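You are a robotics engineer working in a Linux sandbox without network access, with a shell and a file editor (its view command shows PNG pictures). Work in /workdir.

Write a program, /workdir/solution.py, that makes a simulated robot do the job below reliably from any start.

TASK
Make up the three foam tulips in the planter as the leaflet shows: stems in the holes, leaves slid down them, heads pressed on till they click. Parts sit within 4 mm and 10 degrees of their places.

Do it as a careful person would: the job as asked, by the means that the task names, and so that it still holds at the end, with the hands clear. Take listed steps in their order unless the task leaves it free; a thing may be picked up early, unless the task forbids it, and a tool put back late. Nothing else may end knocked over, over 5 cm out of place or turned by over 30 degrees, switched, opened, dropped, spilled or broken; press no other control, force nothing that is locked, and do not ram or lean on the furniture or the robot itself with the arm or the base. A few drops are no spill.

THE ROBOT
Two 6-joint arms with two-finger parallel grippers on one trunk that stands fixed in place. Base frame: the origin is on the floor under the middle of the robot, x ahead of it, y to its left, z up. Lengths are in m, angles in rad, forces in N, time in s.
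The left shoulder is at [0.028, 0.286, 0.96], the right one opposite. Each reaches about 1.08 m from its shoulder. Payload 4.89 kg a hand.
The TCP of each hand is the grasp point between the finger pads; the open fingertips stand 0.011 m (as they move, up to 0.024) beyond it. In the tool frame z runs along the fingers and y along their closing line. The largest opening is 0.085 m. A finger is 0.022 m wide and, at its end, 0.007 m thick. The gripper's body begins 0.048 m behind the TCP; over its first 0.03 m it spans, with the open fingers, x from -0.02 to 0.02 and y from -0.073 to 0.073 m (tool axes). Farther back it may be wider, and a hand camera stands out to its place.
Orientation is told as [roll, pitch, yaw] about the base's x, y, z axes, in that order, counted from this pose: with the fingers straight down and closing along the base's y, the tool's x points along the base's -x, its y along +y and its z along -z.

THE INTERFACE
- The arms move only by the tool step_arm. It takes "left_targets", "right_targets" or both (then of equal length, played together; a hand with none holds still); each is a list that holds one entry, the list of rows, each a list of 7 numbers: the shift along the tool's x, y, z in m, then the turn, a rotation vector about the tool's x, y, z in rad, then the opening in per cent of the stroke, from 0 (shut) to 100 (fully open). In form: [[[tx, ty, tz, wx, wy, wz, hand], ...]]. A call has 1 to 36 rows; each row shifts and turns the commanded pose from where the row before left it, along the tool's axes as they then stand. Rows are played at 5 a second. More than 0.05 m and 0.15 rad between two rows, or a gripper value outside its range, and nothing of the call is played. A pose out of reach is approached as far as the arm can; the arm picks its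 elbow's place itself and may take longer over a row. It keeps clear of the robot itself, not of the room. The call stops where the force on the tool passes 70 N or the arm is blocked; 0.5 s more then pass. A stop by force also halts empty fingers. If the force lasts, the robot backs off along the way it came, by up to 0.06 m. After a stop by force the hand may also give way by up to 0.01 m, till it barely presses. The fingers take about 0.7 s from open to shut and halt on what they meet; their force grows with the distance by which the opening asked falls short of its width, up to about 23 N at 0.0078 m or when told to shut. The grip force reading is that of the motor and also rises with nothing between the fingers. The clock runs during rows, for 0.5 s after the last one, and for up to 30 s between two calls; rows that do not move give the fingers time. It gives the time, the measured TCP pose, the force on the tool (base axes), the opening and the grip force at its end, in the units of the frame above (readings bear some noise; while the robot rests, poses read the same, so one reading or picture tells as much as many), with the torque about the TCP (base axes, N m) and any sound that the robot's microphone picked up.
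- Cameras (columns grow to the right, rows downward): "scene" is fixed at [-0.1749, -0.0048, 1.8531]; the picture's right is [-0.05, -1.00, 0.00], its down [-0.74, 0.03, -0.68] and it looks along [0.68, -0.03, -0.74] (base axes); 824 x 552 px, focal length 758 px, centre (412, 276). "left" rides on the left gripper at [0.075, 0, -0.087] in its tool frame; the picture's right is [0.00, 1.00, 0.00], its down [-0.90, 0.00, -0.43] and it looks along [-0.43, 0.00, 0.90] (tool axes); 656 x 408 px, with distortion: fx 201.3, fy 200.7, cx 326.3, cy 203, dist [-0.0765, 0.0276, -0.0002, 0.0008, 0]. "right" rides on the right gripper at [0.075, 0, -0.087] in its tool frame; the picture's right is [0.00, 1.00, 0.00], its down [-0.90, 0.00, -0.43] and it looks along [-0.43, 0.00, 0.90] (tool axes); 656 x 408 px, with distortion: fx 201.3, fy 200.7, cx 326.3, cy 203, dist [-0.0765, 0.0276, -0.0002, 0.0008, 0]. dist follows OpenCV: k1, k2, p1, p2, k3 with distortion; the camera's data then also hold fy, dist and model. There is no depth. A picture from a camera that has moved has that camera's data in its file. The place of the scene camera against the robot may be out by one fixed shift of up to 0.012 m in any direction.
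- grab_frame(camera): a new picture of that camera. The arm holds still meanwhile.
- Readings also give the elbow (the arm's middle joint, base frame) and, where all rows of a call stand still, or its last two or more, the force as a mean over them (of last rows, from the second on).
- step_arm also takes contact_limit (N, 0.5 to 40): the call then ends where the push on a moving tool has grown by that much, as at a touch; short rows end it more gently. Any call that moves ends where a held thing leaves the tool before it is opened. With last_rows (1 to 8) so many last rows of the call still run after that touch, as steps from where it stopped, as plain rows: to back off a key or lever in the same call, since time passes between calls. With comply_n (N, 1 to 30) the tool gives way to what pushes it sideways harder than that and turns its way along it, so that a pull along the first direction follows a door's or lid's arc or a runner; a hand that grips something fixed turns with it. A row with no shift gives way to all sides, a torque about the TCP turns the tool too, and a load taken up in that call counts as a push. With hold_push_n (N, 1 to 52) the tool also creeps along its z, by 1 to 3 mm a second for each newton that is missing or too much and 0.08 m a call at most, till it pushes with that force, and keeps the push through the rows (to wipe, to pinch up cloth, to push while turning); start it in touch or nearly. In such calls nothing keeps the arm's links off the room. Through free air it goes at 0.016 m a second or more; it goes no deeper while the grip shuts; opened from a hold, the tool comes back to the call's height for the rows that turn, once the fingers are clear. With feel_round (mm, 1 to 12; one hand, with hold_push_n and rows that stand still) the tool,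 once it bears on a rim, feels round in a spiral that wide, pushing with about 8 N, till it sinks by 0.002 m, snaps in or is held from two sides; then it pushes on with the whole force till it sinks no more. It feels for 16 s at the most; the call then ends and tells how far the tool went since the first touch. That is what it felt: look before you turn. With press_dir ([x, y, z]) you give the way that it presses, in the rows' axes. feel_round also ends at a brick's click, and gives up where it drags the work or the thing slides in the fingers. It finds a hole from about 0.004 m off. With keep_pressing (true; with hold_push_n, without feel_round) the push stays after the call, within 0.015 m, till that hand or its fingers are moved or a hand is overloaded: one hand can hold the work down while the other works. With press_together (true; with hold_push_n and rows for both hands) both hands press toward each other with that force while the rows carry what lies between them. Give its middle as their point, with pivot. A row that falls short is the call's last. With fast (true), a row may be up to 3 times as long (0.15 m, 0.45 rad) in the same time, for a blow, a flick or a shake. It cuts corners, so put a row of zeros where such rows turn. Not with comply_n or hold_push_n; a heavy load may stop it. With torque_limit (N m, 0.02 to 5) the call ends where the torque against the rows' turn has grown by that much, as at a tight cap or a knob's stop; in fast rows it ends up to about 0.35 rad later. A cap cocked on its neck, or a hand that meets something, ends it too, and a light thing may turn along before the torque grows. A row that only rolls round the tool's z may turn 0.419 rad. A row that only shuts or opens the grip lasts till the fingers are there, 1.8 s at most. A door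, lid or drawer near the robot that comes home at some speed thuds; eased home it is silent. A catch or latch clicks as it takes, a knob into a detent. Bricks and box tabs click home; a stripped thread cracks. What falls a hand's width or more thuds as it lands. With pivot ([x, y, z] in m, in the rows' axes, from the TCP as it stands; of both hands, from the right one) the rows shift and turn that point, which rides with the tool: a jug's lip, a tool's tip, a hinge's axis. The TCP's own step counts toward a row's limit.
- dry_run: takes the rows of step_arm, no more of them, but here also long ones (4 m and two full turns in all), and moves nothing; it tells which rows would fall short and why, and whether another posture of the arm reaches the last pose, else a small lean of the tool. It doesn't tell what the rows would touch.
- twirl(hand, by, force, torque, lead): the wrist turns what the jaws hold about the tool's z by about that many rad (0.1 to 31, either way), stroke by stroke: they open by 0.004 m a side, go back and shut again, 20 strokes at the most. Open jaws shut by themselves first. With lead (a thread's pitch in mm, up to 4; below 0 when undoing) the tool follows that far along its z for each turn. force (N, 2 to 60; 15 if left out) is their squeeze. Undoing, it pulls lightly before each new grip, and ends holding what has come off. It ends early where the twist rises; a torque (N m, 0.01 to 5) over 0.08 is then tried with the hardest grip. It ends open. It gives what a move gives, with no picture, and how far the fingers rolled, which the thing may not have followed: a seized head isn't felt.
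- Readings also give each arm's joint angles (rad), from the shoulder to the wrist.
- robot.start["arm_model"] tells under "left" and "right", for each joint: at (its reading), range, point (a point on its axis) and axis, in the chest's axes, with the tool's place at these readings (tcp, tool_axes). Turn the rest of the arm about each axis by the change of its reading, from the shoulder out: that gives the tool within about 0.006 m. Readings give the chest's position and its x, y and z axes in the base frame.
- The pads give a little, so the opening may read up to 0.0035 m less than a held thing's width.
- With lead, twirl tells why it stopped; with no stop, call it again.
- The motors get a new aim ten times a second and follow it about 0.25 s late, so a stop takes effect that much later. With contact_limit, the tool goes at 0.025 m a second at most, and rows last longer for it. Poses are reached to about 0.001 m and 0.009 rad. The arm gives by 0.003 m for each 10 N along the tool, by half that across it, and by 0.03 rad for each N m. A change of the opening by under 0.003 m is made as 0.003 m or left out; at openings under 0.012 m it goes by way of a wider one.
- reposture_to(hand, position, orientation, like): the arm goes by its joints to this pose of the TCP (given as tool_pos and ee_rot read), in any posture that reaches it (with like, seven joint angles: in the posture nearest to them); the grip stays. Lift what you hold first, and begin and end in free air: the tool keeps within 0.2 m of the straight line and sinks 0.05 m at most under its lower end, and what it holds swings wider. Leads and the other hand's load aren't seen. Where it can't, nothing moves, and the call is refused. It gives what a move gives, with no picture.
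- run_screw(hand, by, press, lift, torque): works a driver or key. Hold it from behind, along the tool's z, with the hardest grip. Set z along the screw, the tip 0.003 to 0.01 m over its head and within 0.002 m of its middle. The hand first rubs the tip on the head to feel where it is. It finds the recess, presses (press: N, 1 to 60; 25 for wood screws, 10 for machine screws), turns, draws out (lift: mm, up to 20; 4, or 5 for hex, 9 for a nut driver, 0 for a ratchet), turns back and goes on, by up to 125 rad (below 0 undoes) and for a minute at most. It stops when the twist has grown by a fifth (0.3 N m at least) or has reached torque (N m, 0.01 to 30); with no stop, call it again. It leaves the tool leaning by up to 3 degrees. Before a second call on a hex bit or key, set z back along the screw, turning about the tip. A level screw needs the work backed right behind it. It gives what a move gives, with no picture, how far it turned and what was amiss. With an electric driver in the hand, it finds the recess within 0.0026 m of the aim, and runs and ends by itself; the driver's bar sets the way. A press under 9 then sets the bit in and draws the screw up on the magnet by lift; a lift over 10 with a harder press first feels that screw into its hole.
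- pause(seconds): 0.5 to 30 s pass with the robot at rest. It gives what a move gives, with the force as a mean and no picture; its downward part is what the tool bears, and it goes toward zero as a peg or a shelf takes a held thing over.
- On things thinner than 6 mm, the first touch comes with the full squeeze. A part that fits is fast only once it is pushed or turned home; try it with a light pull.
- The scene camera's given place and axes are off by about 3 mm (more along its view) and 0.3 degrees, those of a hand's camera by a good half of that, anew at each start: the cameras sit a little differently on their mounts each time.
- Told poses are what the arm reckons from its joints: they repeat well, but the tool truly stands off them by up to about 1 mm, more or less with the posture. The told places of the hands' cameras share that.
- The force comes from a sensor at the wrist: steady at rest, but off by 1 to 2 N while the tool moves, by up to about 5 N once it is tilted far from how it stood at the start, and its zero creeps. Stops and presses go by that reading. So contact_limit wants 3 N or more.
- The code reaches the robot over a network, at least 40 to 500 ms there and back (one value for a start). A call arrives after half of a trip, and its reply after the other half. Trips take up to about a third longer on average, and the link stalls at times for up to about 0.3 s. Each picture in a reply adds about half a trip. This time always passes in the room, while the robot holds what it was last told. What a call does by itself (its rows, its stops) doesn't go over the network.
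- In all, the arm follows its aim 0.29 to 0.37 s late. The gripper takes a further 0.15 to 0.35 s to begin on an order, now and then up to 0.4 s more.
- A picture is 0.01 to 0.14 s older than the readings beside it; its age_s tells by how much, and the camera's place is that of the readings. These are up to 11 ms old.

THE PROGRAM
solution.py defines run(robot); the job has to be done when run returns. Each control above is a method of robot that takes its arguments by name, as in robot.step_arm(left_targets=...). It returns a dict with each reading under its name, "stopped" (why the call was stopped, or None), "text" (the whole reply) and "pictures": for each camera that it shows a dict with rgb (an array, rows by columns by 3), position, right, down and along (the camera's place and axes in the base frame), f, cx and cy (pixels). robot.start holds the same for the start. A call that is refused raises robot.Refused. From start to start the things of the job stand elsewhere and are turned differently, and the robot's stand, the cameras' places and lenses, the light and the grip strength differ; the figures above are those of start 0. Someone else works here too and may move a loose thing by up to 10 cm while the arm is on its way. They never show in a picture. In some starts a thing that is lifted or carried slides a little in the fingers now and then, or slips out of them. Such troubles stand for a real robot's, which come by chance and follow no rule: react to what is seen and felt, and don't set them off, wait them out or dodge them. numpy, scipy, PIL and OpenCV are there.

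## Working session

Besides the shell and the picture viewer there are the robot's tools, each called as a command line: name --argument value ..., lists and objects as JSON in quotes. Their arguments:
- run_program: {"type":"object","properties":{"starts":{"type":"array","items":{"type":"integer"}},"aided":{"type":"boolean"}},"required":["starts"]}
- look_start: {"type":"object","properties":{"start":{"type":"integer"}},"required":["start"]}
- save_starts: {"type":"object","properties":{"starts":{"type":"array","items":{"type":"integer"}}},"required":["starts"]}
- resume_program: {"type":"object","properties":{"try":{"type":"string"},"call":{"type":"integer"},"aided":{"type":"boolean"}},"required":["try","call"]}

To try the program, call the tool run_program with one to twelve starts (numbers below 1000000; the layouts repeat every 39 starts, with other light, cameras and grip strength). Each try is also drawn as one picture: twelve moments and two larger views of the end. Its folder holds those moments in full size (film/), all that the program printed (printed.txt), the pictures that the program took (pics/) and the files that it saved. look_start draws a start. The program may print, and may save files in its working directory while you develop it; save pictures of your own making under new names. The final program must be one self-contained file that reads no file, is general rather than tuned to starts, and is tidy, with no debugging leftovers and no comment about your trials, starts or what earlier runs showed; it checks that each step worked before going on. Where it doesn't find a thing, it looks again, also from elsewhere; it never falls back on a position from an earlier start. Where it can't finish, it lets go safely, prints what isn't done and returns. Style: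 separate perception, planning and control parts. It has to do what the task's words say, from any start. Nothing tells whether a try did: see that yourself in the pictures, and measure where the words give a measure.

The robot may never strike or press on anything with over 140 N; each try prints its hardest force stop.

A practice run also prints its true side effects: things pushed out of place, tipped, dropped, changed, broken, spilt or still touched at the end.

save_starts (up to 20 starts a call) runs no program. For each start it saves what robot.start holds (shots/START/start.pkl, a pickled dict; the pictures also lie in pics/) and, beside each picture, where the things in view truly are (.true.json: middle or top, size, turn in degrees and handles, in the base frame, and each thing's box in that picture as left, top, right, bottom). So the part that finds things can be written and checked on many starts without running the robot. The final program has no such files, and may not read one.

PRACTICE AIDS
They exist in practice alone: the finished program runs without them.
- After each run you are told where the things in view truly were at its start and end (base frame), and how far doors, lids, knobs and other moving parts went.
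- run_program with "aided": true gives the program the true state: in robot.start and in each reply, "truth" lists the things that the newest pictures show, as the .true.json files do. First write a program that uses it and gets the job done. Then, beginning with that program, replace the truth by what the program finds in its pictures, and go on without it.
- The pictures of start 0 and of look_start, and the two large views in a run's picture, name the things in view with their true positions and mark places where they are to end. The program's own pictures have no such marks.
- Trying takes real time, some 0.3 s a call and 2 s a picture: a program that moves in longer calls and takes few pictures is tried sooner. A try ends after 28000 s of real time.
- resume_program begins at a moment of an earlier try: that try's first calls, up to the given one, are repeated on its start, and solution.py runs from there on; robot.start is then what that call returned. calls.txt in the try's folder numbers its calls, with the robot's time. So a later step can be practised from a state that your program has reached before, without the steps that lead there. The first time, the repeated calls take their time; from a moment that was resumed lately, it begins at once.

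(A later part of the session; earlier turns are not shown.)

```bash
cd /workdir && sed -n 62,185p src/4_planning.py; cat src/5_control.py
```

```text
        """The opening that lets it go. A leaf held high up or across its blades would catch on a finger."""
        tips = inv(self.place) @ rise(fingertip(self.width))
        catches = self.name == 'leaf' and (tips[2, 3] > 19 * MM or abs(tips[0, 1]) > 0.5 or self.failures)
        return max(opening_for(self.width), 70 * MM if catches else 0)


class Bench:
    """Where everything is believed to be."""

    def __init__(self, table, leaflet, planter):
        self.table = Thing('table', TABLE, table)
        self.leaflet = Thing('leaflet', LEAFLET, leaflet)
        self.planter = Thing('planter', PLANTER, planter)
        self.holders, self.loose = [], []
        self.fitted = {}
        self.surveyed = False

    def things(self, but=()):
        every = [self.leaflet, self.planter, *self.holders, *self.loose, *self.fitted.values()]
        return [thing for thing in every if thing not in but]

    def move_planter(self, place):
        for part in self.fitted.values():
            part.place = place @ inv(self.planter.place) @ part.place
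        self.planter.place = place

    def on_table(self, points):
        return (np.abs(apply(inv(self.table.place), points)[:, :2]) < np.array(TABLE_SIZE) / 2).all(1)

    def wanted(self, name):
        """The holes that still lack a part of this kind."""
        return [hole for kind, hole in STEPS if kind == name and (name, hole) not in self.fitted]

    def open_holes(self, name):
        return [hole for hole in self.wanted(name) if name == 'stem' or ('stem', hole) in self.fitted]

    def seat(self, name, hole):
        """Where a part belongs."""
        mouth = hole_pose(self.planter.place, hole)
        if name == 'leaf':
            return mouth @ spin(LEAF_TURN)
        return mouth @ rise(-HOLE_DEPTHS[hole] + (0 if name == 'stem' else STEM_LENGTH - HEAD_SOCKET))

    def error(self, part, hole):
        """How far the middle of a fitted part is from where it belongs, and by how much it is turned."""
        seat = Thing(part.name, part.shape, self.seat(part.name, hole))
        return norm(part.middle - seat.middle), wrap(heading(part.place) - heading(seat.place), np.pi)

    def socket(self, name, hole):
        """The pose at which a part's foot enters, and how far in it is to be brought."""
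        if name == 'stem':
            return hole_pose(self.planter.place, hole), HOLE_DEPTHS[hole]
        tip = origin(self.fitted['stem', hole].place @ rise(STEM_LENGTH))
        return at(tip, self.seat(name, hole)), 28 * MM if name == 'leaf' else HEAD_SOCKET


class ArmModel:
    """One arm's joints and links."""

    def __init__(self, start, side):
        model = start['arm_model'][side]
        chest, tool = pose(start['chest position']), pose(model['tcp'])
        chest[:3, :3], tool[:3, :3] = np.transpose(start['chest axes']), np.transpose(model['tool_axes'])
        self.used = norm(model['axis']) > 0.5
        self.rest, self.limits = np.array(model['at'])[self.used], np.array(model['range'])[self.used]
        self.points = apply(chest, np.array(model['point'])[self.used])
        self.axes = (np.array(model['axis']) @ chest[:3, :3].T)[self.used]
        self.axes /= norm(self.axes)[:, None]
        self.tool = chest @ tool
        base, shoulder, elbow, wrist, knuckle, flange = self.points
        centre = flange + self.axes[5] * ((knuckle - flange) @ self.axes[5])
        links = [(0, base - 0.12 * Z, base, 2, 0.08), (1, shoulder, elbow + shoulder - base, 6, 0.075),
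                 (2, elbow, wrist, 6, 0.062), (3, wrist, knuckle, 3, 0.062), (4, knuckle, centre, 2, 0.066)]
        self.ball_links = np.concatenate([[link] * count for link, _, _, count, _ in links])
        self.ball_points = np.concatenate([np.linspace(a, b, count) for _, a, b, count, _ in links])
        self.ball_radii = np.concatenate([[radius] * count for _, _, _, count, radius in links])
        self.parked = np.array([-np.sign(base[1]) * 100 * DEG, -0.25, 0.9, 0.65, np.pi / 2, 0])

    def motions(self, joints):
        moves = pose(self.points, self.axes * (joints - self.rest)[..., None]) @ pose(-self.points)
        for j in range(1, 6):
            moves[:, j] = moves[:, j - 1] @ moves[:, j]
        return moves

    def tools(self, joints):
        return self.motions(joints)[:, 5] @ self.tool

    def balls(self, joints):
        """The middles of the balls that stand for the links."""
        moves = self.motions(joints)[:, self.ball_links]
        return np.einsum('nbij,bj->nbi', moves[..., :3, :3], self.ball_points) + origin(moves)

    def solve(self, tools, joints=None):
        """Joint angles for tool poses, elbow up, and the strain of each posture (inf if out of reach)."""
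        fresh = joints is None
        if fresh:
            out = origin(tools) - 0.24 * axis(tools) - self.points[0]
            joints = np.tile([0, 0.3, 1.5, 1.8, np.pi / 2, 0], (len(tools), 1))
            joints[:, 0] = np.arctan2(out[:, 1], out[:, 0])
            twist = inv(self.tools(joints)) @ tools
            joints[:, 5] = np.arctan2(twist[:, 1, 0] - twist[:, 0, 1], twist[:, 0, 0] + twist[:, 1, 1])
        for _ in range(18 if fresh else 10):
            moves = self.motions(joints)
            now = moves[:, 5] @ self.tool
            axes = np.einsum('njab,jb->nja', moves[..., :3, :3], self.axes)
            points = np.einsum('njab,jb->nja', moves[..., :3, :3], self.points) + origin(moves)
            error = np.hstack([origin(tools) - origin(now), 0.3 * turn_of(tools @ inv(now))])
            slopes = np.concatenate([np.cross(axes, origin(now)[:, None] - points), 0.3 * axes], 2)
            step = np.linalg.solve(slopes @ slopes.transpose(0, 2, 1) + 3e-4 * np.eye(6), slopes @ error[..., None])[..., 0]
            joints = joints + step / np.maximum(1, 2 * np.abs(step).max(1, keepdims=True))
            joints[:, 2] = joints[:, 2].clip(0.2)
        if fresh:
            joints[:, 5] = wrap(joints[:, 5])
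        slack = np.minimum(joints - self.limits[:, 0], self.limits[:, 1] - joints).min(1)
        strain = 3 * (ramp(joints[:, 2], 0.8, 0.25) + ramp(np.sin(joints[:, 4]), 0.6, 0.25) + ramp(slack, 0.35, 0.05))
        reached = (norm(error) < 1 * MM) & (slack > 0.04) & (np.sin(joints[:, 4]) > 0.2)
        return joints, np.where(reached, strain, np.inf)


class Planner:
    """Finds poses and routes for one arm that keep clear of the bench, the wall and the rest of the robot."""

    def __init__(self, arm, other, bench):
        self.arm, self.other, self.bench, self.model = arm, other, bench, arm.model
# =============================================================================
# Control
# =============================================================================

TOUCH = 3.5        # N
FIRM_GRIP = 6      # N


class Setback(Exception):
    """Something did not go as planned."""


class Arm:
    """One arm with its gripper and its camera."""

    def __init__(self, robot, side):
        self.robot, self.side = robot, side
        self.model, self.camera = ArmModel(robot.start, side), Camera()
        self.opening, self.load = STROKE, None
        self.calibrated = False
        self.clicks = 0
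        self.read(robot.start)

    def read(self, reply):
        turn = Rotation.from_euler('xyz', reply[f'{self.side}_ee_rot']).as_rotvec()
        self.tool = pose(reply[f'{self.side}_tool_pos'], turn) @ DOWN
        self.joints = np.array(reply[f'{self.side}_joint angles'])[self.model.used]
        self.gap, self.squeeze = reply[f'{self.side}_finger_gap'], reply[f'{self.side}_grip_force']
        self.clicks += any(word in str(reply.get('heard')) for word in ('snap', 'click'))

    @property
    def held(self):
        """The load, in the base frame."""
        return Thing(self.load.name, self.load.shape, self.tool @ self.load.place)

    def command(self, poses, openings, **options):
        """Leads the tool through poses, one a row. Returns why it was stopped, or None."""
        steps = inv(np.concatenate([[self.tool], poses[:-1]])) @ poses
        rows = np.column_stack([origin(steps), turn_of(steps), np.broadcast_to(100 * openings / STROKE, len(steps))])
        try:
            reply = self.robot.step_arm(**{f'{self.side}_targets': [rows.tolist()]}, **options)
        except self.robot.Refused as refusal:
            raise Setback(f'a move was refused: {refusal}') from refusal
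        self.read(reply)
        log_move(self, poses[-1], reply, len(poses), options) #DEBUG
        return reply['stopped']

    def play(self, poses, **options):
        """Moves through any number of poses. Returns whether a touch, if asked for, stopped it."""
        for begin in range(0, len(poses), 36):
            stopped = self.command(poses[begin:begin + 36], self.opening, **options)
            if stopped and not (options and 'force' in stopped):
                raise Setback(f'a move was {stopped.split(";")[0]}')
            if stopped:
                return True
        return False

    def follow(self, legs, step=45 * MM):
        """Moves through free air along legs of poses, slowing at the corners."""
        rows, here = [], self.tool
        for leg in legs:
            rows.append(paced(np.concatenate([[here], leg]), step, 0.135, eased=True))
            here = leg[-1]
        for path in (np.concatenate([*rows, [here]]), None):
            self.play(between(self.tool, here, 3) if path is None else path)
            miss = norm(origin(self.tool) - origin(here))
            if miss < 4 * MM:
                return
            if miss > 25 * MM:
                break
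        raise Setback(f'the {self.side} arm fell short of its goal')

    def move(self, goal):
        self.follow([goal[None]], 25 * MM)

    def line_up(self, goal, tip=0 * Z):
        """Makes small moves till the point `tip` of the tool frame is just where `goal` has it."""
        for _ in range(3):
            if norm((apply(self.tool, tip[None]) - apply(goal, tip[None]))[0] * (1, 1, 0.5)) > 0.6 * MM:
                self.move(goal)

    def feel(self, goal, limit=TOUCH, step=2 * MM):
        """Moves slowly toward a pose till the push has grown by `limit`. Returns whether it was stopped."""
        return self.play(paced(np.array([self.tool, goal]), step, 0.03), contact_limit=limit)

    def grip(self, opening, gently=False):
        """Sets the fingers, if need be in small steps so that they do not knock a light thing over."""
        if opening != self.opening:
            count = max(int(abs(opening - self.opening) / (4 * MM)), 1) if gently else 1
            openings = np.append(np.linspace(self.opening, opening, count + 1)[1:], opening)
            self.opening = opening
            if self.command(np.array([self.tool] * len(openings)), openings):
                self.command(np.array([self.tool] * 2), opening)

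    def hold(self):
        """Tightens a slack grip. Returns whether there is something between the fingers."""
        for _ in range(2):
            if self.squeeze < FIRM_GRIP:
                self.grip(self.opening - 4 * MM if self.opening > 16 * MM else 0)
        return self.gap > 2 * MM and self.squeeze > 1

    def release(self, opening):
        """Lets go and draws the fingers back."""
        self.load = None
        self.grip(opening)
        self.move(self.tool @ rise(-60 * MM))

    def retake(self, load):
        """Shuts the fingers, and holds a load again if it has clung to one of them."""
        self.grip(squeeze_for(load.name, load.width))
        if self.hold():
            self.load, load.failures = load, load.failures + 1

    def take_picture(self):
        return self.robot.grab_frame(camera=self.side)['pictures'][self.side]

    def view(self, picture, *loads):
        return View(picture, self.camera, [Thing('hand', gripper(self.gap), self.tool), *loads])
```

```bash
cd /workdir && cat src/6_job.py
```

```text
# =============================================================================
# The job
# =============================================================================

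CRAMPED = 9                 # the cost of a plan from which on it is better to make room first
PATIENCE = 14               # how many actions in a row may bring no progress
LEAF_TOLERANCE = 5.5 * DEG   # errors beyond these two are corrected
HEAD_TOLERANCE = 2.9 * MM
PRESSES = (26, 33, 40)      # N


class Job:
    def __init__(self, robot):
        self.robot = robot
        self.arms = [Arm(robot, side) for side in ('left', 'right')]
        self.scene = Camera()
        self.bench = self.arm = self.planner = None
        self.pending = None     # the step whose part is thought to be in the planter but was not seen there
        self.presses = {}       # for each head that is set on but has not clicked: the forces left to try
        self.trued = False      # whether the tulips have been set right since a part was last added
        self.doubted = False    # whether the planter has been looked for anew since then
        self.idle = 0           # how many actions there have been since then
        self.scans = 0

    # --- Getting about ---------------------------------------------------------------------------

    def use(self, arm):
        """Makes `arm` the working one and parks the other."""
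        other, = (each for each in self.arms if each is not arm)
        self.arm, self.planner = other, Planner(other, arm, self.bench)
        self.park()
        self.arm, self.planner = arm, Planner(arm, other, self.bench)

    def park(self):
        """Takes the working arm as far out of the way as it can go."""
        model = self.arm.model
        with contextlib.suppress(Setback):
            self.travel(model.tools(model.parked[None])[0], model.parked)

    def travel(self, goal, joints=None):
        legs = self.planner.route(goal, joints)
        if legs is None and self.bench.surveyed and self.look_at_planter([(0, 0.35, -1)], distance=0.39):
            legs = self.planner.route(goal, joints)
        if legs is None:
            raise Setback('there is no free way')
        self.arm.follow(legs)

    def look(self):
        """A view from the working hand, whose load is checked in it."""
        arm, picture = self.arm, self.arm.take_picture()
        if arm.load is None:
            return arm.view(picture)
        self.track(arm.view(picture))
        return arm.view(picture, arm.held)

    def look_at(self, target, distance, toward, facing=None):
        """A list with one view of the target, or with none if the hand cannot get there."""
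        for goal in self.planner.viewpoints(target, distance, toward, facing):
            legs = self.planner.route(goal)
            if legs:
                self.arm.follow(legs)
                return [self.look()]
        return []

    def look_at_planter(self, directions, height=0, distance=0.21):
        planter = self.bench.planter.place
        return [view for toward in directions
                for view in self.look_at(origin(hole_pose(planter, 1)) + height * Z, distance, planter[:3, :3] @ toward)]

    # --- Finding things --------------------------------------------------------------------------

    def find_bench(self):
        """Finds the planter, the table and the leaflet, raising the hands for new pictures if need be."""
        pictures = self.robot.start['pictures']
        for _ in range(4):
            views = [View(pictures['scene'], self.scene)] + [arm.view(pictures[arm.side]) for arm in self.arms]
            planter, score = find_planter(views, (0.6, 0), 1.0)
            if score > 0.45:
                break
            for arm in self.arms:
                arm.move(pose([-0.03, 0.08 if arm.side == 'left' else -0.08, 0.06]) @ arm.tool)
            pictures = {name: self.robot.grab_frame(camera=name)['pictures'][name] for name in pictures}
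        else:
            raise Setback('the planter is not to be seen')
        learn_cast(views, origin(planter), 0.2)
        table, _ = find_table(views, planter)
        if planter[:3, 1] @ table[:3, 1] < 0:
            planter = planter @ spin(np.pi)
        self.bench = Bench(table, find_leaflet(views, table), planter)
        log('bench', score, self.bench.planter, self.bench.leaflet) #DEBUG
        middle = origin(planter) + 0.1 * table[:3, 0]
        self.use(min(self.arms, key=lambda arm: norm(arm.model.points[0] - middle)))

    def scan(self):
        """Views all along the table, each time from another side."""
        table, slant = self.bench.table.place, (0, 0.35, -0.35)[self.scans % 3]
        self.scans += 1
        return [view for along in (0.33, 0.155, -0.02, -0.195, -0.37)
                for view in self.look_at(origin(table @ pose([along + slant / 10, -0.05, 0])), 0.39,
                                         table[:3, :3] @ (slant, 0.35, -1), heading(table) + np.pi / 2)]

    def locate_planter(self, views):
        """Finds the planter anew if it is not where it was, and measures it. Returns close views of it."""
        bench = self.bench
        planter, quality = fit_planter(views, bench.planter.place, bench.fitted.values())
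        if quality < 0.5:
            planter, _ = find_planter(views, origin(bench.planter.place), 0.3, [bench.leaflet])
            if planter[:3, 0] @ bench.planter.place[:3, 0] < 0:
                planter = planter @ spin(np.pi)
            bench.move_planter(planter)
            planter, quality = fit_planter(views, planter, bench.fitted.values())
        log('planter q', quality) #DEBUG
        if quality < 0.35:
            raise Setback('the planter is not to be seen')
        bench.move_planter(planter)
        close = self.look_at_planter([(0.45, 0, -1), (0, 0.8, -1), (0, 0.2, -1), (-0.45, 0, -1)])
        if not self.arm.calibrated:
            learn_cast(views + close, origin(planter), 0.2)
            marks = hole_marks(views + close, planter, [bench.leaflet, *bench.fitted.values()])
            if len(marks) < 6:
                raise Setback('the holes are not to be seen')
            bench.move_planter(calibrate(views + close, planter, marks))
            self.arm.calibrated = True
            log('planter', len(close), len(marks), origin(self.arm.camera.seat) / MM, turn_of(self.arm.camera.seat) / DEG) #DEBUG
        else:
            self.check_planter(close)
        log('planter', bench.planter) #DEBUG
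        return close

    def check_planter(self, views):
        """Makes sure that the planter is where it was, and follows it if it has been nudged."""
        bench = self.bench
        if all(presence(view, bench.planter, []) is None for view in views):
            return
        planter, quality = fit_planter(views, bench.planter.place, bench.fitted.values())
        change = inv(bench.planter.place) @ planter
        log('  planter', quality, origin(change) / MM, heading(change) / DEG) #DEBUG
        if quality < 0.62 and not self.doubted:
            self.doubted = True
            raise Setback('the planter may have been moved')
        if quality > 0.55 and (norm(origin(change)) > 1.5 * MM or abs(heading(change)) > 1.2 * DEG):
            bench.move_planter(planter)

    def face_planter(self, views):
        """Settles which side of the planter is its front, by the print on it."""
        bench = self.bench
        for toward in (None, (0, -0.9, -1), (0.5, 1, -1), (-0.5, 1, -1)):
            views = views + self.look_at_planter([toward] if toward else [])
            for turn in (0, np.pi):
                side = bench.planter.place @ spin(turn)
                printed = print_on_side(views, side, [bench.leaflet])
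                if printed is not None:
                    log('print', turn, printed) #DEBUG
                    bench.move_planter(side if printed > 0.02 else side @ spin(np.pi))
                    return
        raise Setback("the planter's sides are not to be seen")

    def survey(self):
        """Finds where everything is."""
        arm, bench = self.arm, self.bench
        if arm.load is None:
            arm.grip(STROKE)
        views = self.scan()
        if not bench.surveyed:
            bench.leaflet.place = find_leaflet(views, bench.table.place)
        close = self.locate_planter(views)
        if not bench.surveyed:
            self.face_planter(views + close)
        if self.pending and arm.load is None:
            self.confirm(close)
        views += close
        bench.holders, bench.loose = [], []
        bench.holders = find_holders(views, bench.table.place, bench.things())
        for name in ('yellow', 'pink', 'white', 'leaf', 'stem'):
            count = len(bench.wanted(name)) - bool(arm.load and arm.load.name == name)
            bench.loose += find_parts(name, views, bench.things(), bench.table, bench.on_table, count)
        bench.surveyed = True
        log('stock', *bench.holders, *bench.loose) #DEBUG

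    def measure(self, views, step):
        """Measures the part of a step in the planter. Returns it, or None if it does not show there."""
        bench, (name, hole) = self.bench, step
        known = bench.fitted.get(step)
        part, others = Thing(name, PARTS[name], known.place if known else bench.seat(*step)), bench.things([known])
        part.place, quality = fit_planted(views, part, hole_pose(bench.planter.place, hole), others)
        shares = [share for view in views for share in [presence(view, part, others)] if share is not None]
        log('  measure', step, quality, np.array(shares), part, 'off', bench.error(part, hole)[0] / MM, bench.error(part, hole)[1] / DEG) #DEBUG
        return part if quality > 0.35 and np.mean(shares or [1]) > 0.5 else None

    def confirm(self, views):
        """Counts the pending step as done if its part shows in its place."""
        part = self.measure(views, self.pending)
        if part:
            self.bench.fitted[self.pending], self.pending = part, None
            self.trued = self.doubted = False
        return part is not None

    # --- Picking up and setting down -------------------------------------------------------------

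    def pick(self, grasp):
        arm, bench, part = self.arm, self.bench, grasp.part
        log('PICK', part, grasp.cost, 'slant', tilt(grasp.load.place @ DOWN) / DEG, 'w', grasp.width / MM) #DEBUG
        arm.grip(opening_for(grasp.width))
        self.travel(grasp.standoff)
        view, others, former = self.look(), bench.things([part]), part.place
        part.place, quality = fit_loose(view, part, others)
        share = presence(view, part, others)
        log('  refit', quality, share, part) #DEBUG
        if quality < 0.35 or (share is not None and share < 0.2):
            raise Setback(f'the {part.name} part is no longer where it was')
        tool = part.place @ inv(former) @ grasp.tool
        arm.move(tool @ rise(-STANDOFF))
        if arm.feel(tool, 5, 5 * MM) and norm(origin(arm.tool) - origin(tool)) > 3 * MM:
            arm.move(tool @ rise(-STANDOFF))
            raise Setback(f'something is in the way of the {part.name} part')
        arm.line_up(tool)
        arm.grip(squeeze_for(part.name, grasp.width), gently=part.name != 'stem')
        if not arm.hold():
            arm.release(opening_for(grasp.width))
            raise Setback(f'the fingers missed the {part.name} part')
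        arm.load = Grasp(0, part, arm.tool, grasp.width).load
        # As they close, the fingers draw the part to their middle.
        arm.load.place[1, 3] = arm.load.expected[1, 3] = (inv(tool) @ part.place)[1, 3]
        bench.loose.remove(part)
        arm.feel(rise(30 * MM) @ tool, 8, 3 * MM)
        arm.move(rise(75 * MM) @ tool)
        self.look()

    def track(self, view):
        """Measures how the load sits in the fingers. It may have slid down at any time since the last look."""
        arm, load = self.arm, self.arm.load
        former_down = arm.tool[:3, :3] @ load.down
        expected = Thing(load.name, load.shape, arm.tool @ load.expected)
        place, quality = fit_held(view, expected, arm.gap, [-Z, former_down][:1 + (former_down[2] > -0.94)])
        log_held(self, view, Thing(load.name, load.shape, place), quality, None) #DEBUG
        load.place, load.down, load.sure = inv(arm.tool) @ place, -arm.tool[2, :3], quality > (0.18 if load.name == 'stem' else 0.33)
        # A stem's foot is easily taken for a hole or a shadow, so errors in its lean are not let add up.
        if load.name != 'stem':
            load.expected = load.place
        if not arm.hold():
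            arm.load = None
            raise Setback(f'the {load.name} part is not in the hand')

    def set_down(self):
        """Puts the load on a free part of the table, if possible where it can be taken up well."""
        arm, load, planner = self.arm, self.arm.load, self.planner
        ways = planner.resting_places(load)
        ways[:8] = sorted(ways[:8], key=lambda way: max(planner.plan(Thing(load.name, load.shape, way[1]))[0], CRAMPED))
        for tool, _ in ways:
            legs = planner.route(rise(50 * MM) @ tool)
            if legs:
                arm.follow(legs)
                if not arm.feel(rise(8 * MM) @ tool, step=4 * MM):
                    arm.feel(rise(-8 * MM) @ tool, step=1.5 * MM)
                log('SET DOWN', arm.held, origin(arm.tool)[2] - origin(tool)[2]) #DEBUG
                self.bench.loose.append(arm.held)
                self.pending = None
                arm.release(load.release)
                if load.name == 'leaf':
                    arm.retake(load)
                return
        raise Setback(f'there is nowhere to put the {load.name} part')

    def make_room(self, parts, limit):
        """Carries one of these cramped parts to a free place, or else a part near them. Returns whether it did."""
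        def distance(part):
            return min(norm(part.middle - cramped.middle) for cramped in parts)

        near = sorted((part for part in self.bench.loose if part not in parts and distance(part) < 0.12), key=distance)
        for group in (parts, *([part] for part in near)):
            grasps = [grasp for part in group if part.name != 'stem' or is_lying(part.place)
                      for grasp in self.planner.grasps(part) + self.planner.holds(part) if grasp.cost < limit]
            for grasp in sorted(grasps, key=lambda grasp: grasp.cost)[:8]:
                if self.planner.can_come_to(grasp):
                    self.pick(grasp)
                    self.set_down()
                    return True
        return False

    # --- Fitting ---------------------------------------------------------------------------------

    def find_socket(self, views, hole):
        """Measures where the load is to enter. Returns that pose, and whether the socket itself was seen."""
        bench, name = self.bench, self.arm.load.name
        if tilt(self.arm.tool @ DOWN) < 35 * DEG:
            self.check_planter(views[-1:])
        mouth = hole_pose(bench.planter.place, hole)
        if name == 'stem':
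            spots = [spot for view in views for spot in [find_hole(view, mouth, bench.fitted.values())] if spot is not None]
            log('  hole', *[(spot - origin(mouth)) / MM for spot in spots]) #DEBUG
            return at(spots[-1] + 2 * MM * Z, mouth) if spots else mouth, bool(spots)
        stem = bench.fitted['stem', hole]
        place, quality = fit_planted(views, stem, mouth, bench.things([stem]))
        stem.place = place if quality > 0.25 else stem.place
        log('  stem', quality, stem) #DEBUG
        return bench.socket(name, hole)[0], quality > 0.25

    def enter(self, hole, turn):
        """Lines the load up over its socket and feels it in. Returns whether it went in."""
        arm, load = self.arm, self.arm.load
        socket, depth = self.bench.socket(load.name, hole)

        def over(height):
            return socket @ rise(height) @ spin(turn) @ inv(load.place)

        def reached():
            return (origin(socket) - origin(arm.held.place))[2]

        self.travel(over(HOVER + 35 * MM))
        high = self.look()
        socket, _ = self.find_socket([high], hole)
        for aside in np.array([0, 0, 2.5, -2.5, 0, 5, -5]) * MM:
            arm.feel(over(HOVER), 6, 5 * MM)
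            low = self.look()
            if not load.sure:
                return False
            socket, seen = self.find_socket([high, low], hole)
            sight = origin(arm.held.place) - origin(low.place)
            socket = pose(aside * sight * (1, 1, 0) / norm(sight[:2])) @ socket
            if not arm.feel(over(6 * MM), step=4 * MM):
                arm.line_up(over(6 * MM), origin(load.place))
                arm.feel(over(-11 * MM))
            log('  ENTER', aside / MM, reached() / MM) #DEBUG
            if reached() > 7 * MM:
                if load.name == 'stem':
                    arm.feel(over(-depth + 6 * MM), 6, 4 * MM)
                else:
                    socket = at(origin(self.bench.seat('stem', hole) @ rise(STEM_LENGTH)), socket)
                # A leaf slides home by itself. A stem has to meet the hole's floor, and a head the stem's tip.
                borne = arm.feel(over(-depth - 9 * MM * (load.name != 'leaf')), 4, 1.5 * MM)
                log('  HOME', reached() / MM, borne) #DEBUG
                passed = load.name in HEADS and reached() > depth + 2.5 * MM
                if reached() > 0.6 * depth and (borne or load.name == 'leaf') and not passed:
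                    return True
            elif reached() < -3 * MM:
                # An early touch means that the load has slid down in the fingers.
                load.place = load.expected = load.expected @ rise(reached())
            arm.feel(rise((HOVER + reached()).clip(5 * MM)) @ arm.tool, 15, 4 * MM)
            if not seen and load.name != 'stem':
                break
        return False

    def fit_load(self):
        """Brings the load to its place, or sets it down to be taken afresh."""
        arm, load, clicks = self.arm, self.arm.load, self.arm.clicks
        _, hole, turn = self.planner.placing(load)
        if hole is not None and load.sure:
            self.pending = (load.name, hole)
            if self.enter(hole, turn):
                if load.name in HEADS and arm.clicks == clicks:
                    self.presses[self.pending] = list(PRESSES)
                arm.release(load.release)
                if not self.confirm([self.look()]):
                    arm.retake(load)
                    raise Setback(f'the {load.name} part does not show in its place')
                return
            load.failures += 1
            if load.name == 'stem' and load.failures < 3:
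                raise Setback('the stem did not go in')
        self.set_down()
        self.survey()

    def fetch(self, name):
        """Picks up a part of this kind, or makes it easier to pick up."""
        parts = [part for part in self.bench.loose if part.name == name]
        if not parts:
            raise Setback(f'no {name} part is to be seen')
        cost, grasp = min(map(self.planner.plan, parts), key=first)
        if cost < CRAMPED + 2 * self.idle or not self.make_room(parts, cost - 3):
            if np.isfinite(cost):
                self.pick(grasp)
                return
            self.use(self.planner.other)
        self.survey()

    # --- Finishing -------------------------------------------------------------------------------

    def inspect(self):
        """Measures the parts in the planter from above."""
        bench = self.bench
        views = self.look_at_planter([(0, 0.45, -1), (0.35, 0, -1), (-0.35, 0, -1)], 0.08, 0.2)
        self.check_planter(views)
        for step in list(bench.fitted):
            part = self.measure(views, step)
            if part:
                bench.fitted[step] = part
            elif step[0] != 'stem':
                del bench.fitted[step]
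                self.pending = step
                raise Setback(f'the {step[0]} part no longer shows in its place')

    def turn_leaf(self, step):
        """Turns a leaf on its stem toward the way it should stand, by closing the fingers round one blade."""
        arm, leaf = self.arm, self.bench.fitted[step]
        wrong = self.bench.error(leaf, step[1])[1]
        tool = self.planner.pinch(leaf, -np.sign(wrong) * min(abs(wrong) + PINCH_PLAY, 22 * DEG))
        log('PINCH', step, None if tool is None else tilt(tool @ DOWN) / DEG) #DEBUG
        if tool is not None:
            arm.grip(PINCH_OPENING)
            self.travel(tool @ rise(-50 * MM))
            if not arm.feel(tool, step=4 * MM):
                arm.line_up(tool)
                arm.grip(PINCH_GAP)
            arm.release(PINCH_OPENING)

    def press(self, step, force=None):
        """Sets the shut fingertips on a head, draws it over the middle of its hole and, if asked, presses it on."""
        arm, bench, head, clicks = self.arm, self.bench, self.bench.fitted[step], self.arm.clicks
        tool = self.planner.thumb(head)
        if tool is None:
            raise Setback(f'the {head.name} head cannot be reached')
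        arm.grip(0)
        self.travel(rise(50 * MM) @ tool)
        view = self.look()
        self.check_planter([view])
        head.place = (self.measure([view], step) or head).place
        top, proper = [origin(place @ rise(HEAD_HEIGHT)) for place in (head.place, bench.seat(*step))]
        tool = at(top + fingertip(0) * Z, tool)
        arm.feel(rise(8 * MM) @ tool, step=4 * MM)
        arm.line_up(at([*top[:2], origin(arm.tool)[2]], tool))
        if arm.feel(rise(-6 * MM) @ tool, step=1 * MM):
            log('  TOUCH', (origin(arm.tool) - origin(tool)) / MM, 'drag', (proper - top) / MM) #DEBUG
            # A leaning stem falls back the way it came unless it is drawn a little past the middle.
            aim = proper + 0.2 * (proper - top)
            arm.feel(at([*aim[:2], origin(arm.tool)[2] - 1 * MM], tool), 12, 1 * MM)
            if force:
                arm.feel(rise(-30 * MM) @ arm.tool, force, 1 * MM)
                log('  PRESS', force, (origin(arm.tool) - origin(tool)) / MM, arm.clicks - clicks) #DEBUG
        if force:
            self.presses[step].remove(force)
        if arm.clicks > clicks:
            self.presses.pop(step, None)
        arm.feel(rise(12 * MM) @ arm.tool, 40, 2 * MM)
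        arm.move(rise(35 * MM) @ arm.tool)

    def true_up(self):
        """Turns the leaves till they stand as the leaflet shows, and sets upright any tulip that leans."""
        for rounds_left in range(5, -1, -1):
            self.inspect()
            errors = {step: self.bench.error(part, step[1]) for step, part in self.bench.fitted.items()}
            turned = [step for step, (_, turn) in errors.items() if step[0] == 'leaf' and abs(turn) > LEAF_TOLERANCE]
            leaning = [step for step, (shift, _) in errors.items() if step[0] in HEADS and shift > HEAD_TOLERANCE]
            if not (rounds_left and turned + leaning):
                break
            for step in turned:
                self.turn_leaf(step)
            for step in leaning:
                self.press(step)
        self.trued = True

    # --- The whole -------------------------------------------------------------------------------

    def advance(self):
        """Does what is due next. Returns False once nothing is."""
        due = [name for name, hole in STEPS if (name, hole) not in self.bench.fitted]
        unpressed = [step for step in self.bench.fitted if self.presses.get(step)]
        if self.arm.load:
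            self.fit_load()
        elif unpressed:
            self.press(unpressed[0], self.presses[unpressed[0]][0])
        elif not self.trued and set(due) in (set(HEADS), set()):
            self.true_up()
        elif due:
            self.fetch(due[0])
        else:
            return False
        return True

    def recover(self):
        """Backs off, and takes stock of the load and the bench."""
        arm = self.arm
        arm.feel(rise(40 * MM) @ arm.tool if arm.load else arm.tool @ rise(-40 * MM), 15, 5 * MM)
        if arm.load:
            self.look()
        self.survey()

    def work(self):
        self.find_bench()
        in_doubt, most = True, 0
        while self.idle < PATIENCE:
            try:
                if in_doubt:
                    self.recover()
                in_doubt = False
                if not self.advance():
                    return
            except Setback as setback:
                print(f'Setback: {setback}')
                log('SETBACK', setback) #DEBUG
                in_doubt = True
            self.idle = 0 if len(self.bench.fitted) > most else self.idle + 1
            most = max(most, len(self.bench.fitted))
        raise Setback('no more progress is being made')

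    def let_go(self):
        """Puts down what is still in the hand: on a free place if there is one, else on whatever is below."""
        arm = self.arm
        if arm.load:
            try:
                self.set_down()
            except Setback:
                arm.feel(rise(TABLE_TOP - arm.held.cloud[:, 2].min()) @ arm.tool, step=4 * MM)
                arm.release(STROKE)

    def withdraw(self):
        arm = self.arm
        if arm:
            self.let_go()
            arm.grip(STROKE)
            self.park()

    def shortcomings(self):
        """What is not as the task asks."""
        for step in STEPS:
            part = self.bench and self.bench.fitted.get(step)
            label = f'the {step[0]}{" head" * (step[0] in HEADS)} of tulip {step[1] + 1}'
            if not part:
                yield f'{label} is not fitted'
                continue
            shift, turn = self.bench.error(part, step[1])
            if shift > 4 * MM:
                yield f'{label} is {shift / MM:.1f} mm from its place'
            if step[0] == 'leaf' and abs(turn) > 10 * DEG:
                yield f'{label} is turned by {abs(turn) / DEG:.0f} degrees'
            if step in self.presses:
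                yield f'{label} did not click'

    def run(self):
        for stage in (self.work, self.withdraw):
            try:
                stage()
            except Setback as setback:
                print(f'Stopping: {setback}')
                log('STOP', setback) #DEBUG
            log_end(self) #DEBUG
        missing = list(self.shortcomings())
        print(f'Not done: {"; ".join(missing)}.' if missing else 'The three tulips are made up.')


def run(robot):
    Job(robot).run()
```

```bash
cd /workdir && grep -v '    mv' runs/020_start60/log.txt | sed -n '/PICK leaf/,$p' | cut -c1-170 | grep -nE 'PICK|SETBACK|refit|stock|STOP|SET DOWN' | head -40; grep -n "def probes" -A16 src/3_perception.py
```

```text
390:def probes(shape):
391-    """Points spread through a part's body, by colour."""
392-    rng = np.random.default_rng(0)
393-    found = {}
394-    for colour in dict.fromkeys(shape.colours):
395-        hulls = [hull for hull, own in zip(shape.hulls, shape.colours) if own == colour]
396-        areas = np.array([hull.area for hull in hulls])
397-        points = []
398-        for hull in rng.choice(hulls, 400, p=areas / areas.sum()):
399-            corners = hull.points[rng.choice(len(hull.points), 3, replace=False)]
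400-            points.append(0.85 * rng.dirichlet([0.5] * 3) @ corners + 0.15 * hull.points.mean(0))
401-        points, chosen = np.array(points), [0]
402-        while len(chosen) < 6 + 30 * areas.sum() / sum(hull.area for hull in shape.hulls):
403-            chosen.append(np.argmax(norm(points[:, None] - points[chosen]).min(1)))
404-        found[colour] = points[chosen]
405-    return found
406-
```

```bash
cd /workdir && grep -v '    mv' runs/020_start60/log.txt | cut -c1-200 | grep -E 'PICK|SETBACK|refit|stock|STOP|SET DOWN' | head -40; cat dev/shim.py
```

```text
 19 p11 stock <rack e[-4.7 -3.1 0.0] t0.0/0.0> <board e[2.0 -5.0 3.0] t0.0/0.0> <board e[5.0 -5.0 0.0] t0.0/0.0> <yellow e[-0.4 -1.1 -1.6] t0.3/0.0> <pink e[0.7 -2.3 0.4] t1.1/0.0> <white e[0.1 -0.5 -
 19 p11 PICK <stem e[-0.5 -0.4 -1.0] t1.1/1.0> 0.05 slant 0.00 w 6.00
 22 p12   refit 0.66 0.93 <stem e[0.1 -0.5 -1.0] t1.4/1.0>
 44 p16 PICK <stem e[0.1 -0.8 -1.0] t1.1/1.0> 0.07 slant 0.00 w 6.00
 46 p17   refit 0.60 1.00 <stem e[0.5 -0.6 -1.0] t1.1/1.0>
 67 p21 PICK <stem e[0.3 0.2 -0.9] t0.7/2.0> 0.98 slant 15.00 w 6.00
 69 p22   refit 0.83 0.93 <stem e[0.6 -1.5 -0.9] t0.7/2.0>
 89 p26 PICK <leaf e[0.4 -0.7 -0.7] t0.4/0.0 y-0.3> 7.29 slant 0.00 w 19.00
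 92 p27   refit 0.78 0.97 <leaf e[0.4 -0.4 -0.6] t0.3/0.0 y-1.2>
109 p31 PICK <leaf e[0.5 -1.3 -0.6] t0.2/0.0 y0.0> 4.52 slant 0.17 w 62.20
112 p32   refit 0.86 0.97 <leaf e[0.3 -1.1 -0.5] t0.1/0.0 y0.1>
124 p33 SET DOWN <leaf e[179.4 44.6 -56.2] t0.3/0.0 y-86.1> -0.00
148 p42 stock <rack e[-4.8 -4.8 0.0] t0.0/0.0> <board e[2.0 -5.0 3.0] t0.0/0.0> <board e[5.0 -5.0 0.0] t0.0/0.0> <yellow e[-0.2 -1.1 -1.6] t0.7/0.0> <pink e[0.6 -2.6 -0.0] t1.5/0.0> <white e[0.1 -1.6 
148 p42 PICK <leaf e[0.1 -0.5 -1.0] t0.4/0.0 y-0.2> 0.05 slant 0.00 w 19.00
151 p43   refit 0.89 1.00 <leaf e[0.2 -0.5 -0.8] t0.4/0.0 y0.3>
170 p47 PICK <leaf e[0.6 -1.6 -0.2] t0.8/0.0 y0.0> 7.07 slant 39.23 w 58.94
173 p48   refit 0.82 1.00 <leaf e[0.2 -0.9 -0.2] t0.6/0.0 y-0.7>
181 p48 SETBACK the fingers missed the leaf part
201 p57 stock <rack e[-4.8 -4.8 0.0] t0.0/0.0> <board e[5.0 -5.0 0.0] t0.0/0.0> <board e[5.0 -5.0 3.0] t0.0/0.0> <yellow e[-0.2 -1.2 -1.8] t0.7/0.0> <pink e[0.6 -2.4 -0.1] t1.5/0.0> <white e[0.2 -1.2 
201 p57 PICK <leaf e[0.7 -1.2 0.2] t0.3/0.0 y0.1> 6.85 slant 39.70 w 58.94
204 p58   refit 0.83 1.00 <leaf e[0.5 -0.6 0.2] t0.3/0.0 y0.0>
212 p58 SETBACK the fingers missed the leaf part
232 p67 stock <rack e[-4.8 -4.8 0.0] t0.0/0.0> <board e[5.0 -5.0 0.0] t0.0/0.0> <board e[2.0 -5.0 3.0] t0.0/0.0> <yellow e[-0.5 -1.1 -1.6] t0.6/0.0> <pink e[0.6 -2.4 0.0] t1.1/0.0> <white e[0.2 -1.0 -
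232 p67 PICK <leaf e[0.3 -1.0 -0.3] t0.4/0.0 y-0.2> 6.86 slant 39.57 w 50.96
235 p68   refit 0.79 1.00 <leaf e[-0.4 -0.6 -0.3] t0.4/0.0 y-0.4>
242 p68 SETBACK the fingers missed the leaf part
262 p77 stock <rack e[-4.8 -4.8 0.0] t0.0/0.0> <board e[2.0 -5.0 3.0] t0.0/0.0> <board e[5.0 -5.0 0.0] t0.0/0.0> <yellow e[-0.1 -0.9 -1.9] t0.7/0.0> <pink e[0.5 -2.4 -0.4] t1.3/0.0> <white e[0.1 -1.6 
281 p86 stock <rack e[-8.2 -14.8 0.0] t0.0/0.0> <board e[8.0 -8.0 0.0] t0.0/0.0> <board e[5.0 -8.0 3.0] t0.0/0.0> <yellow e[0.5 -3.8 -1.7] t1.3/0.0> <pink e[2.8 -6.5 1.1] t0.6/0.0> <white e[1.0 -5.0 0
301 p95 stock <rack e[-4.8 -4.8 0.0] t0.0/0.0> <board e[5.0 -5.0 0.0] t0.0/0.0> <board e[2.0 -5.0 3.0] t0.0/0.0> <yellow e[-0.6 -1.1 -1.5] t0.4/0.0> <pink e[0.8 -2.5 0.3] t1.4/0.0> <white e[0.4 -1.6 -
319 p103 stock <rack e[-11.1 -14.2 0.0] t0.0/0.0> <board e[5.0 -5.0 0.0] t0.0/0.0> <board e[5.0 -8.0 3.0] t0.0/0.0> <yellow e[0.8 -3.2 -2.2] t0.9/0.0> <pink e[1.1 -4.8 0.4] t0.8/0.0> <white e[-0.3 -4.
339 p112 stock <rack e[-4.8 -4.8 0.0] t0.0/0.0> <board e[5.0 -5.0 0.0] t0.0/0.0> <board e[2.0 -5.0 3.0] t0.0/0.0> <yellow e[-0.1 -1.1 -2.0] t0.8/0.0> <pink e[0.8 -2.6 0.2] t1.4/0.0> <white e[0.2 -1.3 
357 p120 stock <rack e[-9.8 -12.8 0.0] t0.0/0.0> <board e[8.0 -5.0 0.0] t0.0/0.0> <board e[5.0 -8.0 3.0] t0.0/0.0> <yellow e[1.0 -3.4 -2.1] t1.0/0.0> <pink e[1.8 -5.4 0.8] t0.7/0.0> <white e[1.0 -4.6 
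377 p129 stock <rack e[-4.8 -4.8 0.0] t0.0/0.0> <board e[2.0 -5.0 3.0] t0.0/0.0> <board e[5.0 -5.0 0.0] t0.0/0.0> <yellow e[-0.4 -1.0 -1.5] t1.0/0.0> <pink e[0.6 -2.3 -0.2] t1.4/0.0> <white e[0.1 -1.3
397 p138 stock <rack e[-8.2 -14.8 0.0] t0.0/0.0> <board e[8.0 -8.0 0.0] t0.0/0.0> <board e[5.0 -8.0 3.0] t0.0/0.0> <yellow e[1.2 -3.2 -2.2] t1.0/0.0> <pink e[4.2 -7.9 1.8] t0.7/0.0> <white e[2.2 -6.1 
417 p147 stock <rack e[-4.8 -4.8 0.0] t0.0/0.0> <board e[2.0 -5.0 3.0] t0.0/0.0> <board e[5.0 -5.0 0.0] t0.0/0.0> <yellow e[-0.6 -1.2 -1.4] t0.5/0.0> <pink e[0.7 -2.5 0.2] t1.3/0.0> <white e[0.1 -1.2 
435 p155 stock <rack e[-11.1 -14.2 0.0] t0.0/0.0> <board e[5.0 -5.0 0.0] t0.0/0.0> <board e[5.0 -8.0 3.0] t0.0/0.0> <yellow e[0.7 -3.6 -1.9] t1.0/0.0> <pink e[1.0 -4.6 0.2] t0.8/0.0> <white e[-0.3 -3.
455 p164 stock <rack e[-4.8 -4.8 0.0] t0.0/0.0> <board e[2.0 -5.0 3.0] t0.0/0.0> <board e[5.0 -5.0 0.0] t0.0/0.0> <yellow e[-0.4 -1.1 -1.8] t0.7/0.0> <pink e[1.0 -2.8 0.4] t1.4/0.0> <white e[0.2 -1.2 
473 p172 stock <rack e[-9.8 -12.8 0.0] t0.0/0.0> <board e[8.0 -5.0 0.0] t0.0/0.0> <board e[5.0 -8.0 3.0] t0.0/0.0> <yellow e[0.7 -3.5 -2.0] t1.2/0.0> <pink e[1.3 -5.2 0.5] t0.6/0.0> <white e[1.3 -5.0 
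473 p172 STOP no more progress is being made


# ---- development only -------------------------------------------------------
import pickle, time, traceback
REC = dict(pics=[], truth=[]); LOG = []; STATE = dict(truth=[], calls=0, clock=0, last={})
TRUE = {'stem': ('tulip stem', .07), 'leaf': ('tulip leaf sleeve', .0375), 'planter': ('tulip planter', .029), 'rack': ('stem rack', .016),
        'leaflet': ('leaflet', None), 'board': ('board', .013), **{h: ('tulip head', .03) for h in HEADS}}


def fmt(x):
    if isinstance(x, Thing):
        name, h = TRUE[x.name]; m = x.middle if h is None else origin(x.place @ rise(h))
        T = [t for t in STATE['truth'] if name in t['name']]
        if not T: return '<%s %s t%d y%d>' % (x.name, fmt(m * 1e3), tilt(x.place) / DEG, heading(x.place) / DEG)
        t = min(T, key=lambda t: norm(np.subtract(t['centre'], m)))
        y = ' y%.1f' % wrap(heading(x.place) / DEG - t['yaw'], 360 if x.name == 'planter' else 180) if x.name in ('leaf', 'planter', 'leaflet') and t['tilt'] < 20 else ''
        return '<%s e%s t%.1f/%.1f%s>' % (x.name, fmt((m - t['centre']) * 1e3), tilt(x.place) / DEG, t['tilt'], y)
    if isinstance(x, np.ndarray): return '[' + ' '.join('%.1f' % v for v in x.ravel()) + ']'
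    if isinstance(x, (float, np.floating)): return '%.2f' % x
    return str(x)


def log(*a): LOG.append('%3d p%-2d %s' % (STATE['calls'], len(REC['pics']) - 1, ' '.join(map(fmt, a))))


def log_move(arm, goal, reply, n, options):
    log('    mv', n, options.get('contact_limit', ''), 'e', (origin(arm.tool) - origin(goal)) / MM, norm(turn_of(inv(goal) @ arm.tool)) / DEG, 'F', np.array(reply[arm.side + '_wrist_force']),
        'gap', arm.gap / MM, reply[arm.side + '_grip_force'], 't', reply['clock'], (reply['stopped'] or '')[:75], reply.get('heard') or '')


def log_presence(view, bench):
    log('  pres', *['%s:%s' % (t.name[:2], fmt(p)) for t in bench.things([bench.leaflet]) for p in [presence(view, t, bench.things([t]))] if p is not None])


def log_held(job, view, part, quality, share):
    REC['pics'][-1].update(prior=job.arm.load.place.copy(), held=part.place.copy(), name=part.name)
    log('  held', quality, share, job.arm.gap / MM, part, 'd', (origin(part.place) - origin(job.arm.held.place)) / MM)


def log_end(job):
    b = job.bench
    if b and not STATE.get('ended'):
        STATE['ended'] = 1
        for (n, h), p in b.fitted.items(): log('END', n, h, Thing(n, p.shape, b.seat(n, h)), b.error(p, h)[0] / MM, b.error(p, h)[1] / DEG, (n, h) not in job.presses)


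FAULTS = dict(slide=0, drop=0, moved=0)
RNG = np.random.default_rng(int(time.time() * 1e6) % 2 ** 32)
_pick, _track = Job.pick, Job.track


def pick(job, grasp):
    STATE['slide'] = 0; STATE['drop'] = -1
    if RNG.random() < FAULTS['slide']:
        s = STATE['slide'] = RNG.uniform(5, 21) * MM; grasp.tool = rise(s) @ grasp.tool; log('FAULT slide', s / MM)
        if is_lying(grasp.part.place): grasp.tool = rise(-s) @ grasp.tool; STATE['slide'] = 0
    elif RNG.random() < FAULTS['drop']:
        STATE['drop'] = RNG.choice([0, 1, 1, 1]); log('FAULT drop', STATE['drop'])
    elif RNG.random() < FAULTS['moved']:
        a = RNG.uniform(0, 6.28); d = pose(RNG.uniform(.015, .1) * np.array([np.cos(a), np.sin(a), 0])); log('FAULT moved', origin(d) / MM)
        grasp.tool = d @ grasp.tool; grasp.part.place = d @ grasp.part.place
    _pick(job, grasp)


def track(job, view):
    arm = job.arm
    if STATE.get('slide'): arm.load.place = arm.load.expected = inv(arm.tool) @ rise(STATE['slide']) @ arm.tool @ arm.load.place; REC['pics'][-1]['slide'] = STATE['slide']; STATE['slide'] = 0
    _track(job, view)
    if STATE.get('drop') == 0:
        STATE['drop'] = -1; o = arm.opening; arm.grip(opening_for(arm.load.width)); arm.grip(o)
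    elif STATE.get('drop') == 1: STATE['drop'] = 2


def command(arm, poses, openings, **options):
    if STATE.get('drop') == 2 and arm.load and len(poses) > 8 and not options:
        STATE['drop'] = -1; k = RNG.integers(0, int(len(poses) * .6)); openings = np.full(len(poses), float(openings)); openings[k:k + 3] = opening_for(arm.load.width); log('FAULT dropping', k, len(poses))
    return _command(arm, poses, openings, **options)


def fit_load(job):
    if RNG.random() < FAULTS['moved'] / 4:
        a = RNG.uniform(0, 6.28); d = pose(RNG.uniform(.01, .06) * np.array([np.cos(a), np.sin(a), 0])); log('FAULT planter', origin(d) / MM)
        job.bench.move_planter(d @ job.bench.planter.place @ spin(RNG.normal() * .1))
    _fit_load(job)


_command, _fit_load = Arm.command, Job.fit_load
Job.pick, Job.track, Arm.command, Job.fit_load = pick, track, command, fit_load


class Tap:
    def __init__(s, robot):
        s.r = robot; s.start = robot.start; s.Refused = robot.Refused; s.job = None; s.note(robot.start)
        REC['start'] = {k: v for k, v in robot.start.items() if k != 'pictures'}

    def note(s, r):
        for c, p in (r.get('pictures') or {}).items():
            p = dict(p); p['png'] = cv2.imencode('.png', p.pop('rgb'))[1]; p.update(side=c, truth=r.get('truth'), call=STATE['calls'])
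            j = s.job
            if j:
                for a in j.arms:
                    if a.side == c: p.update(tool=a.tool, gap=a.gap, seat=a.camera.seat, cast=a.camera.cast)
                if j.bench: p['things'] = [(t.name, t.place.copy()) for t in [j.bench.table] + j.bench.things()]; p['fitted'] = list(j.bench.fitted)
                if j.arm and j.arm.load: p['load'] = (j.arm.load.name, j.arm.load.place.copy(), j.arm.load.width)
            REC['pics'].append(p)
        if r.get('truth') and r.get('pictures'):
            new = r['truth']; old = [t for t in STATE['truth'] if not any(u['name'] == t['name'] and norm(np.subtract(u['centre'], t['centre'])) < .012 for u in new)]
            STATE['truth'] = new + (old if not (s.job and s.job.bench and s.job.bench.surveyed) else [])

    def __getattr__(s, name):
        def call(**kw):
            STATE['calls'] += 1; r = getattr(s.r, name)(**kw); s.note(r); return r
        return call


def run(robot):
    tap = Tap(robot); t0 = time.time()
    try:
        tap.job = Job(tap); tap.job.run()
    except BaseException as e:
        log('EXC', traceback.format_exc()); print('EXC', repr(e)[:200])
    finally:
        log('real', time.time() - t0, 'cpu', time.process_time())
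        open('log.txt', 'w').write('\n'.join(LOG) + '\n'); pickle.dump(REC, open('rec.pkl', 'wb'))
```

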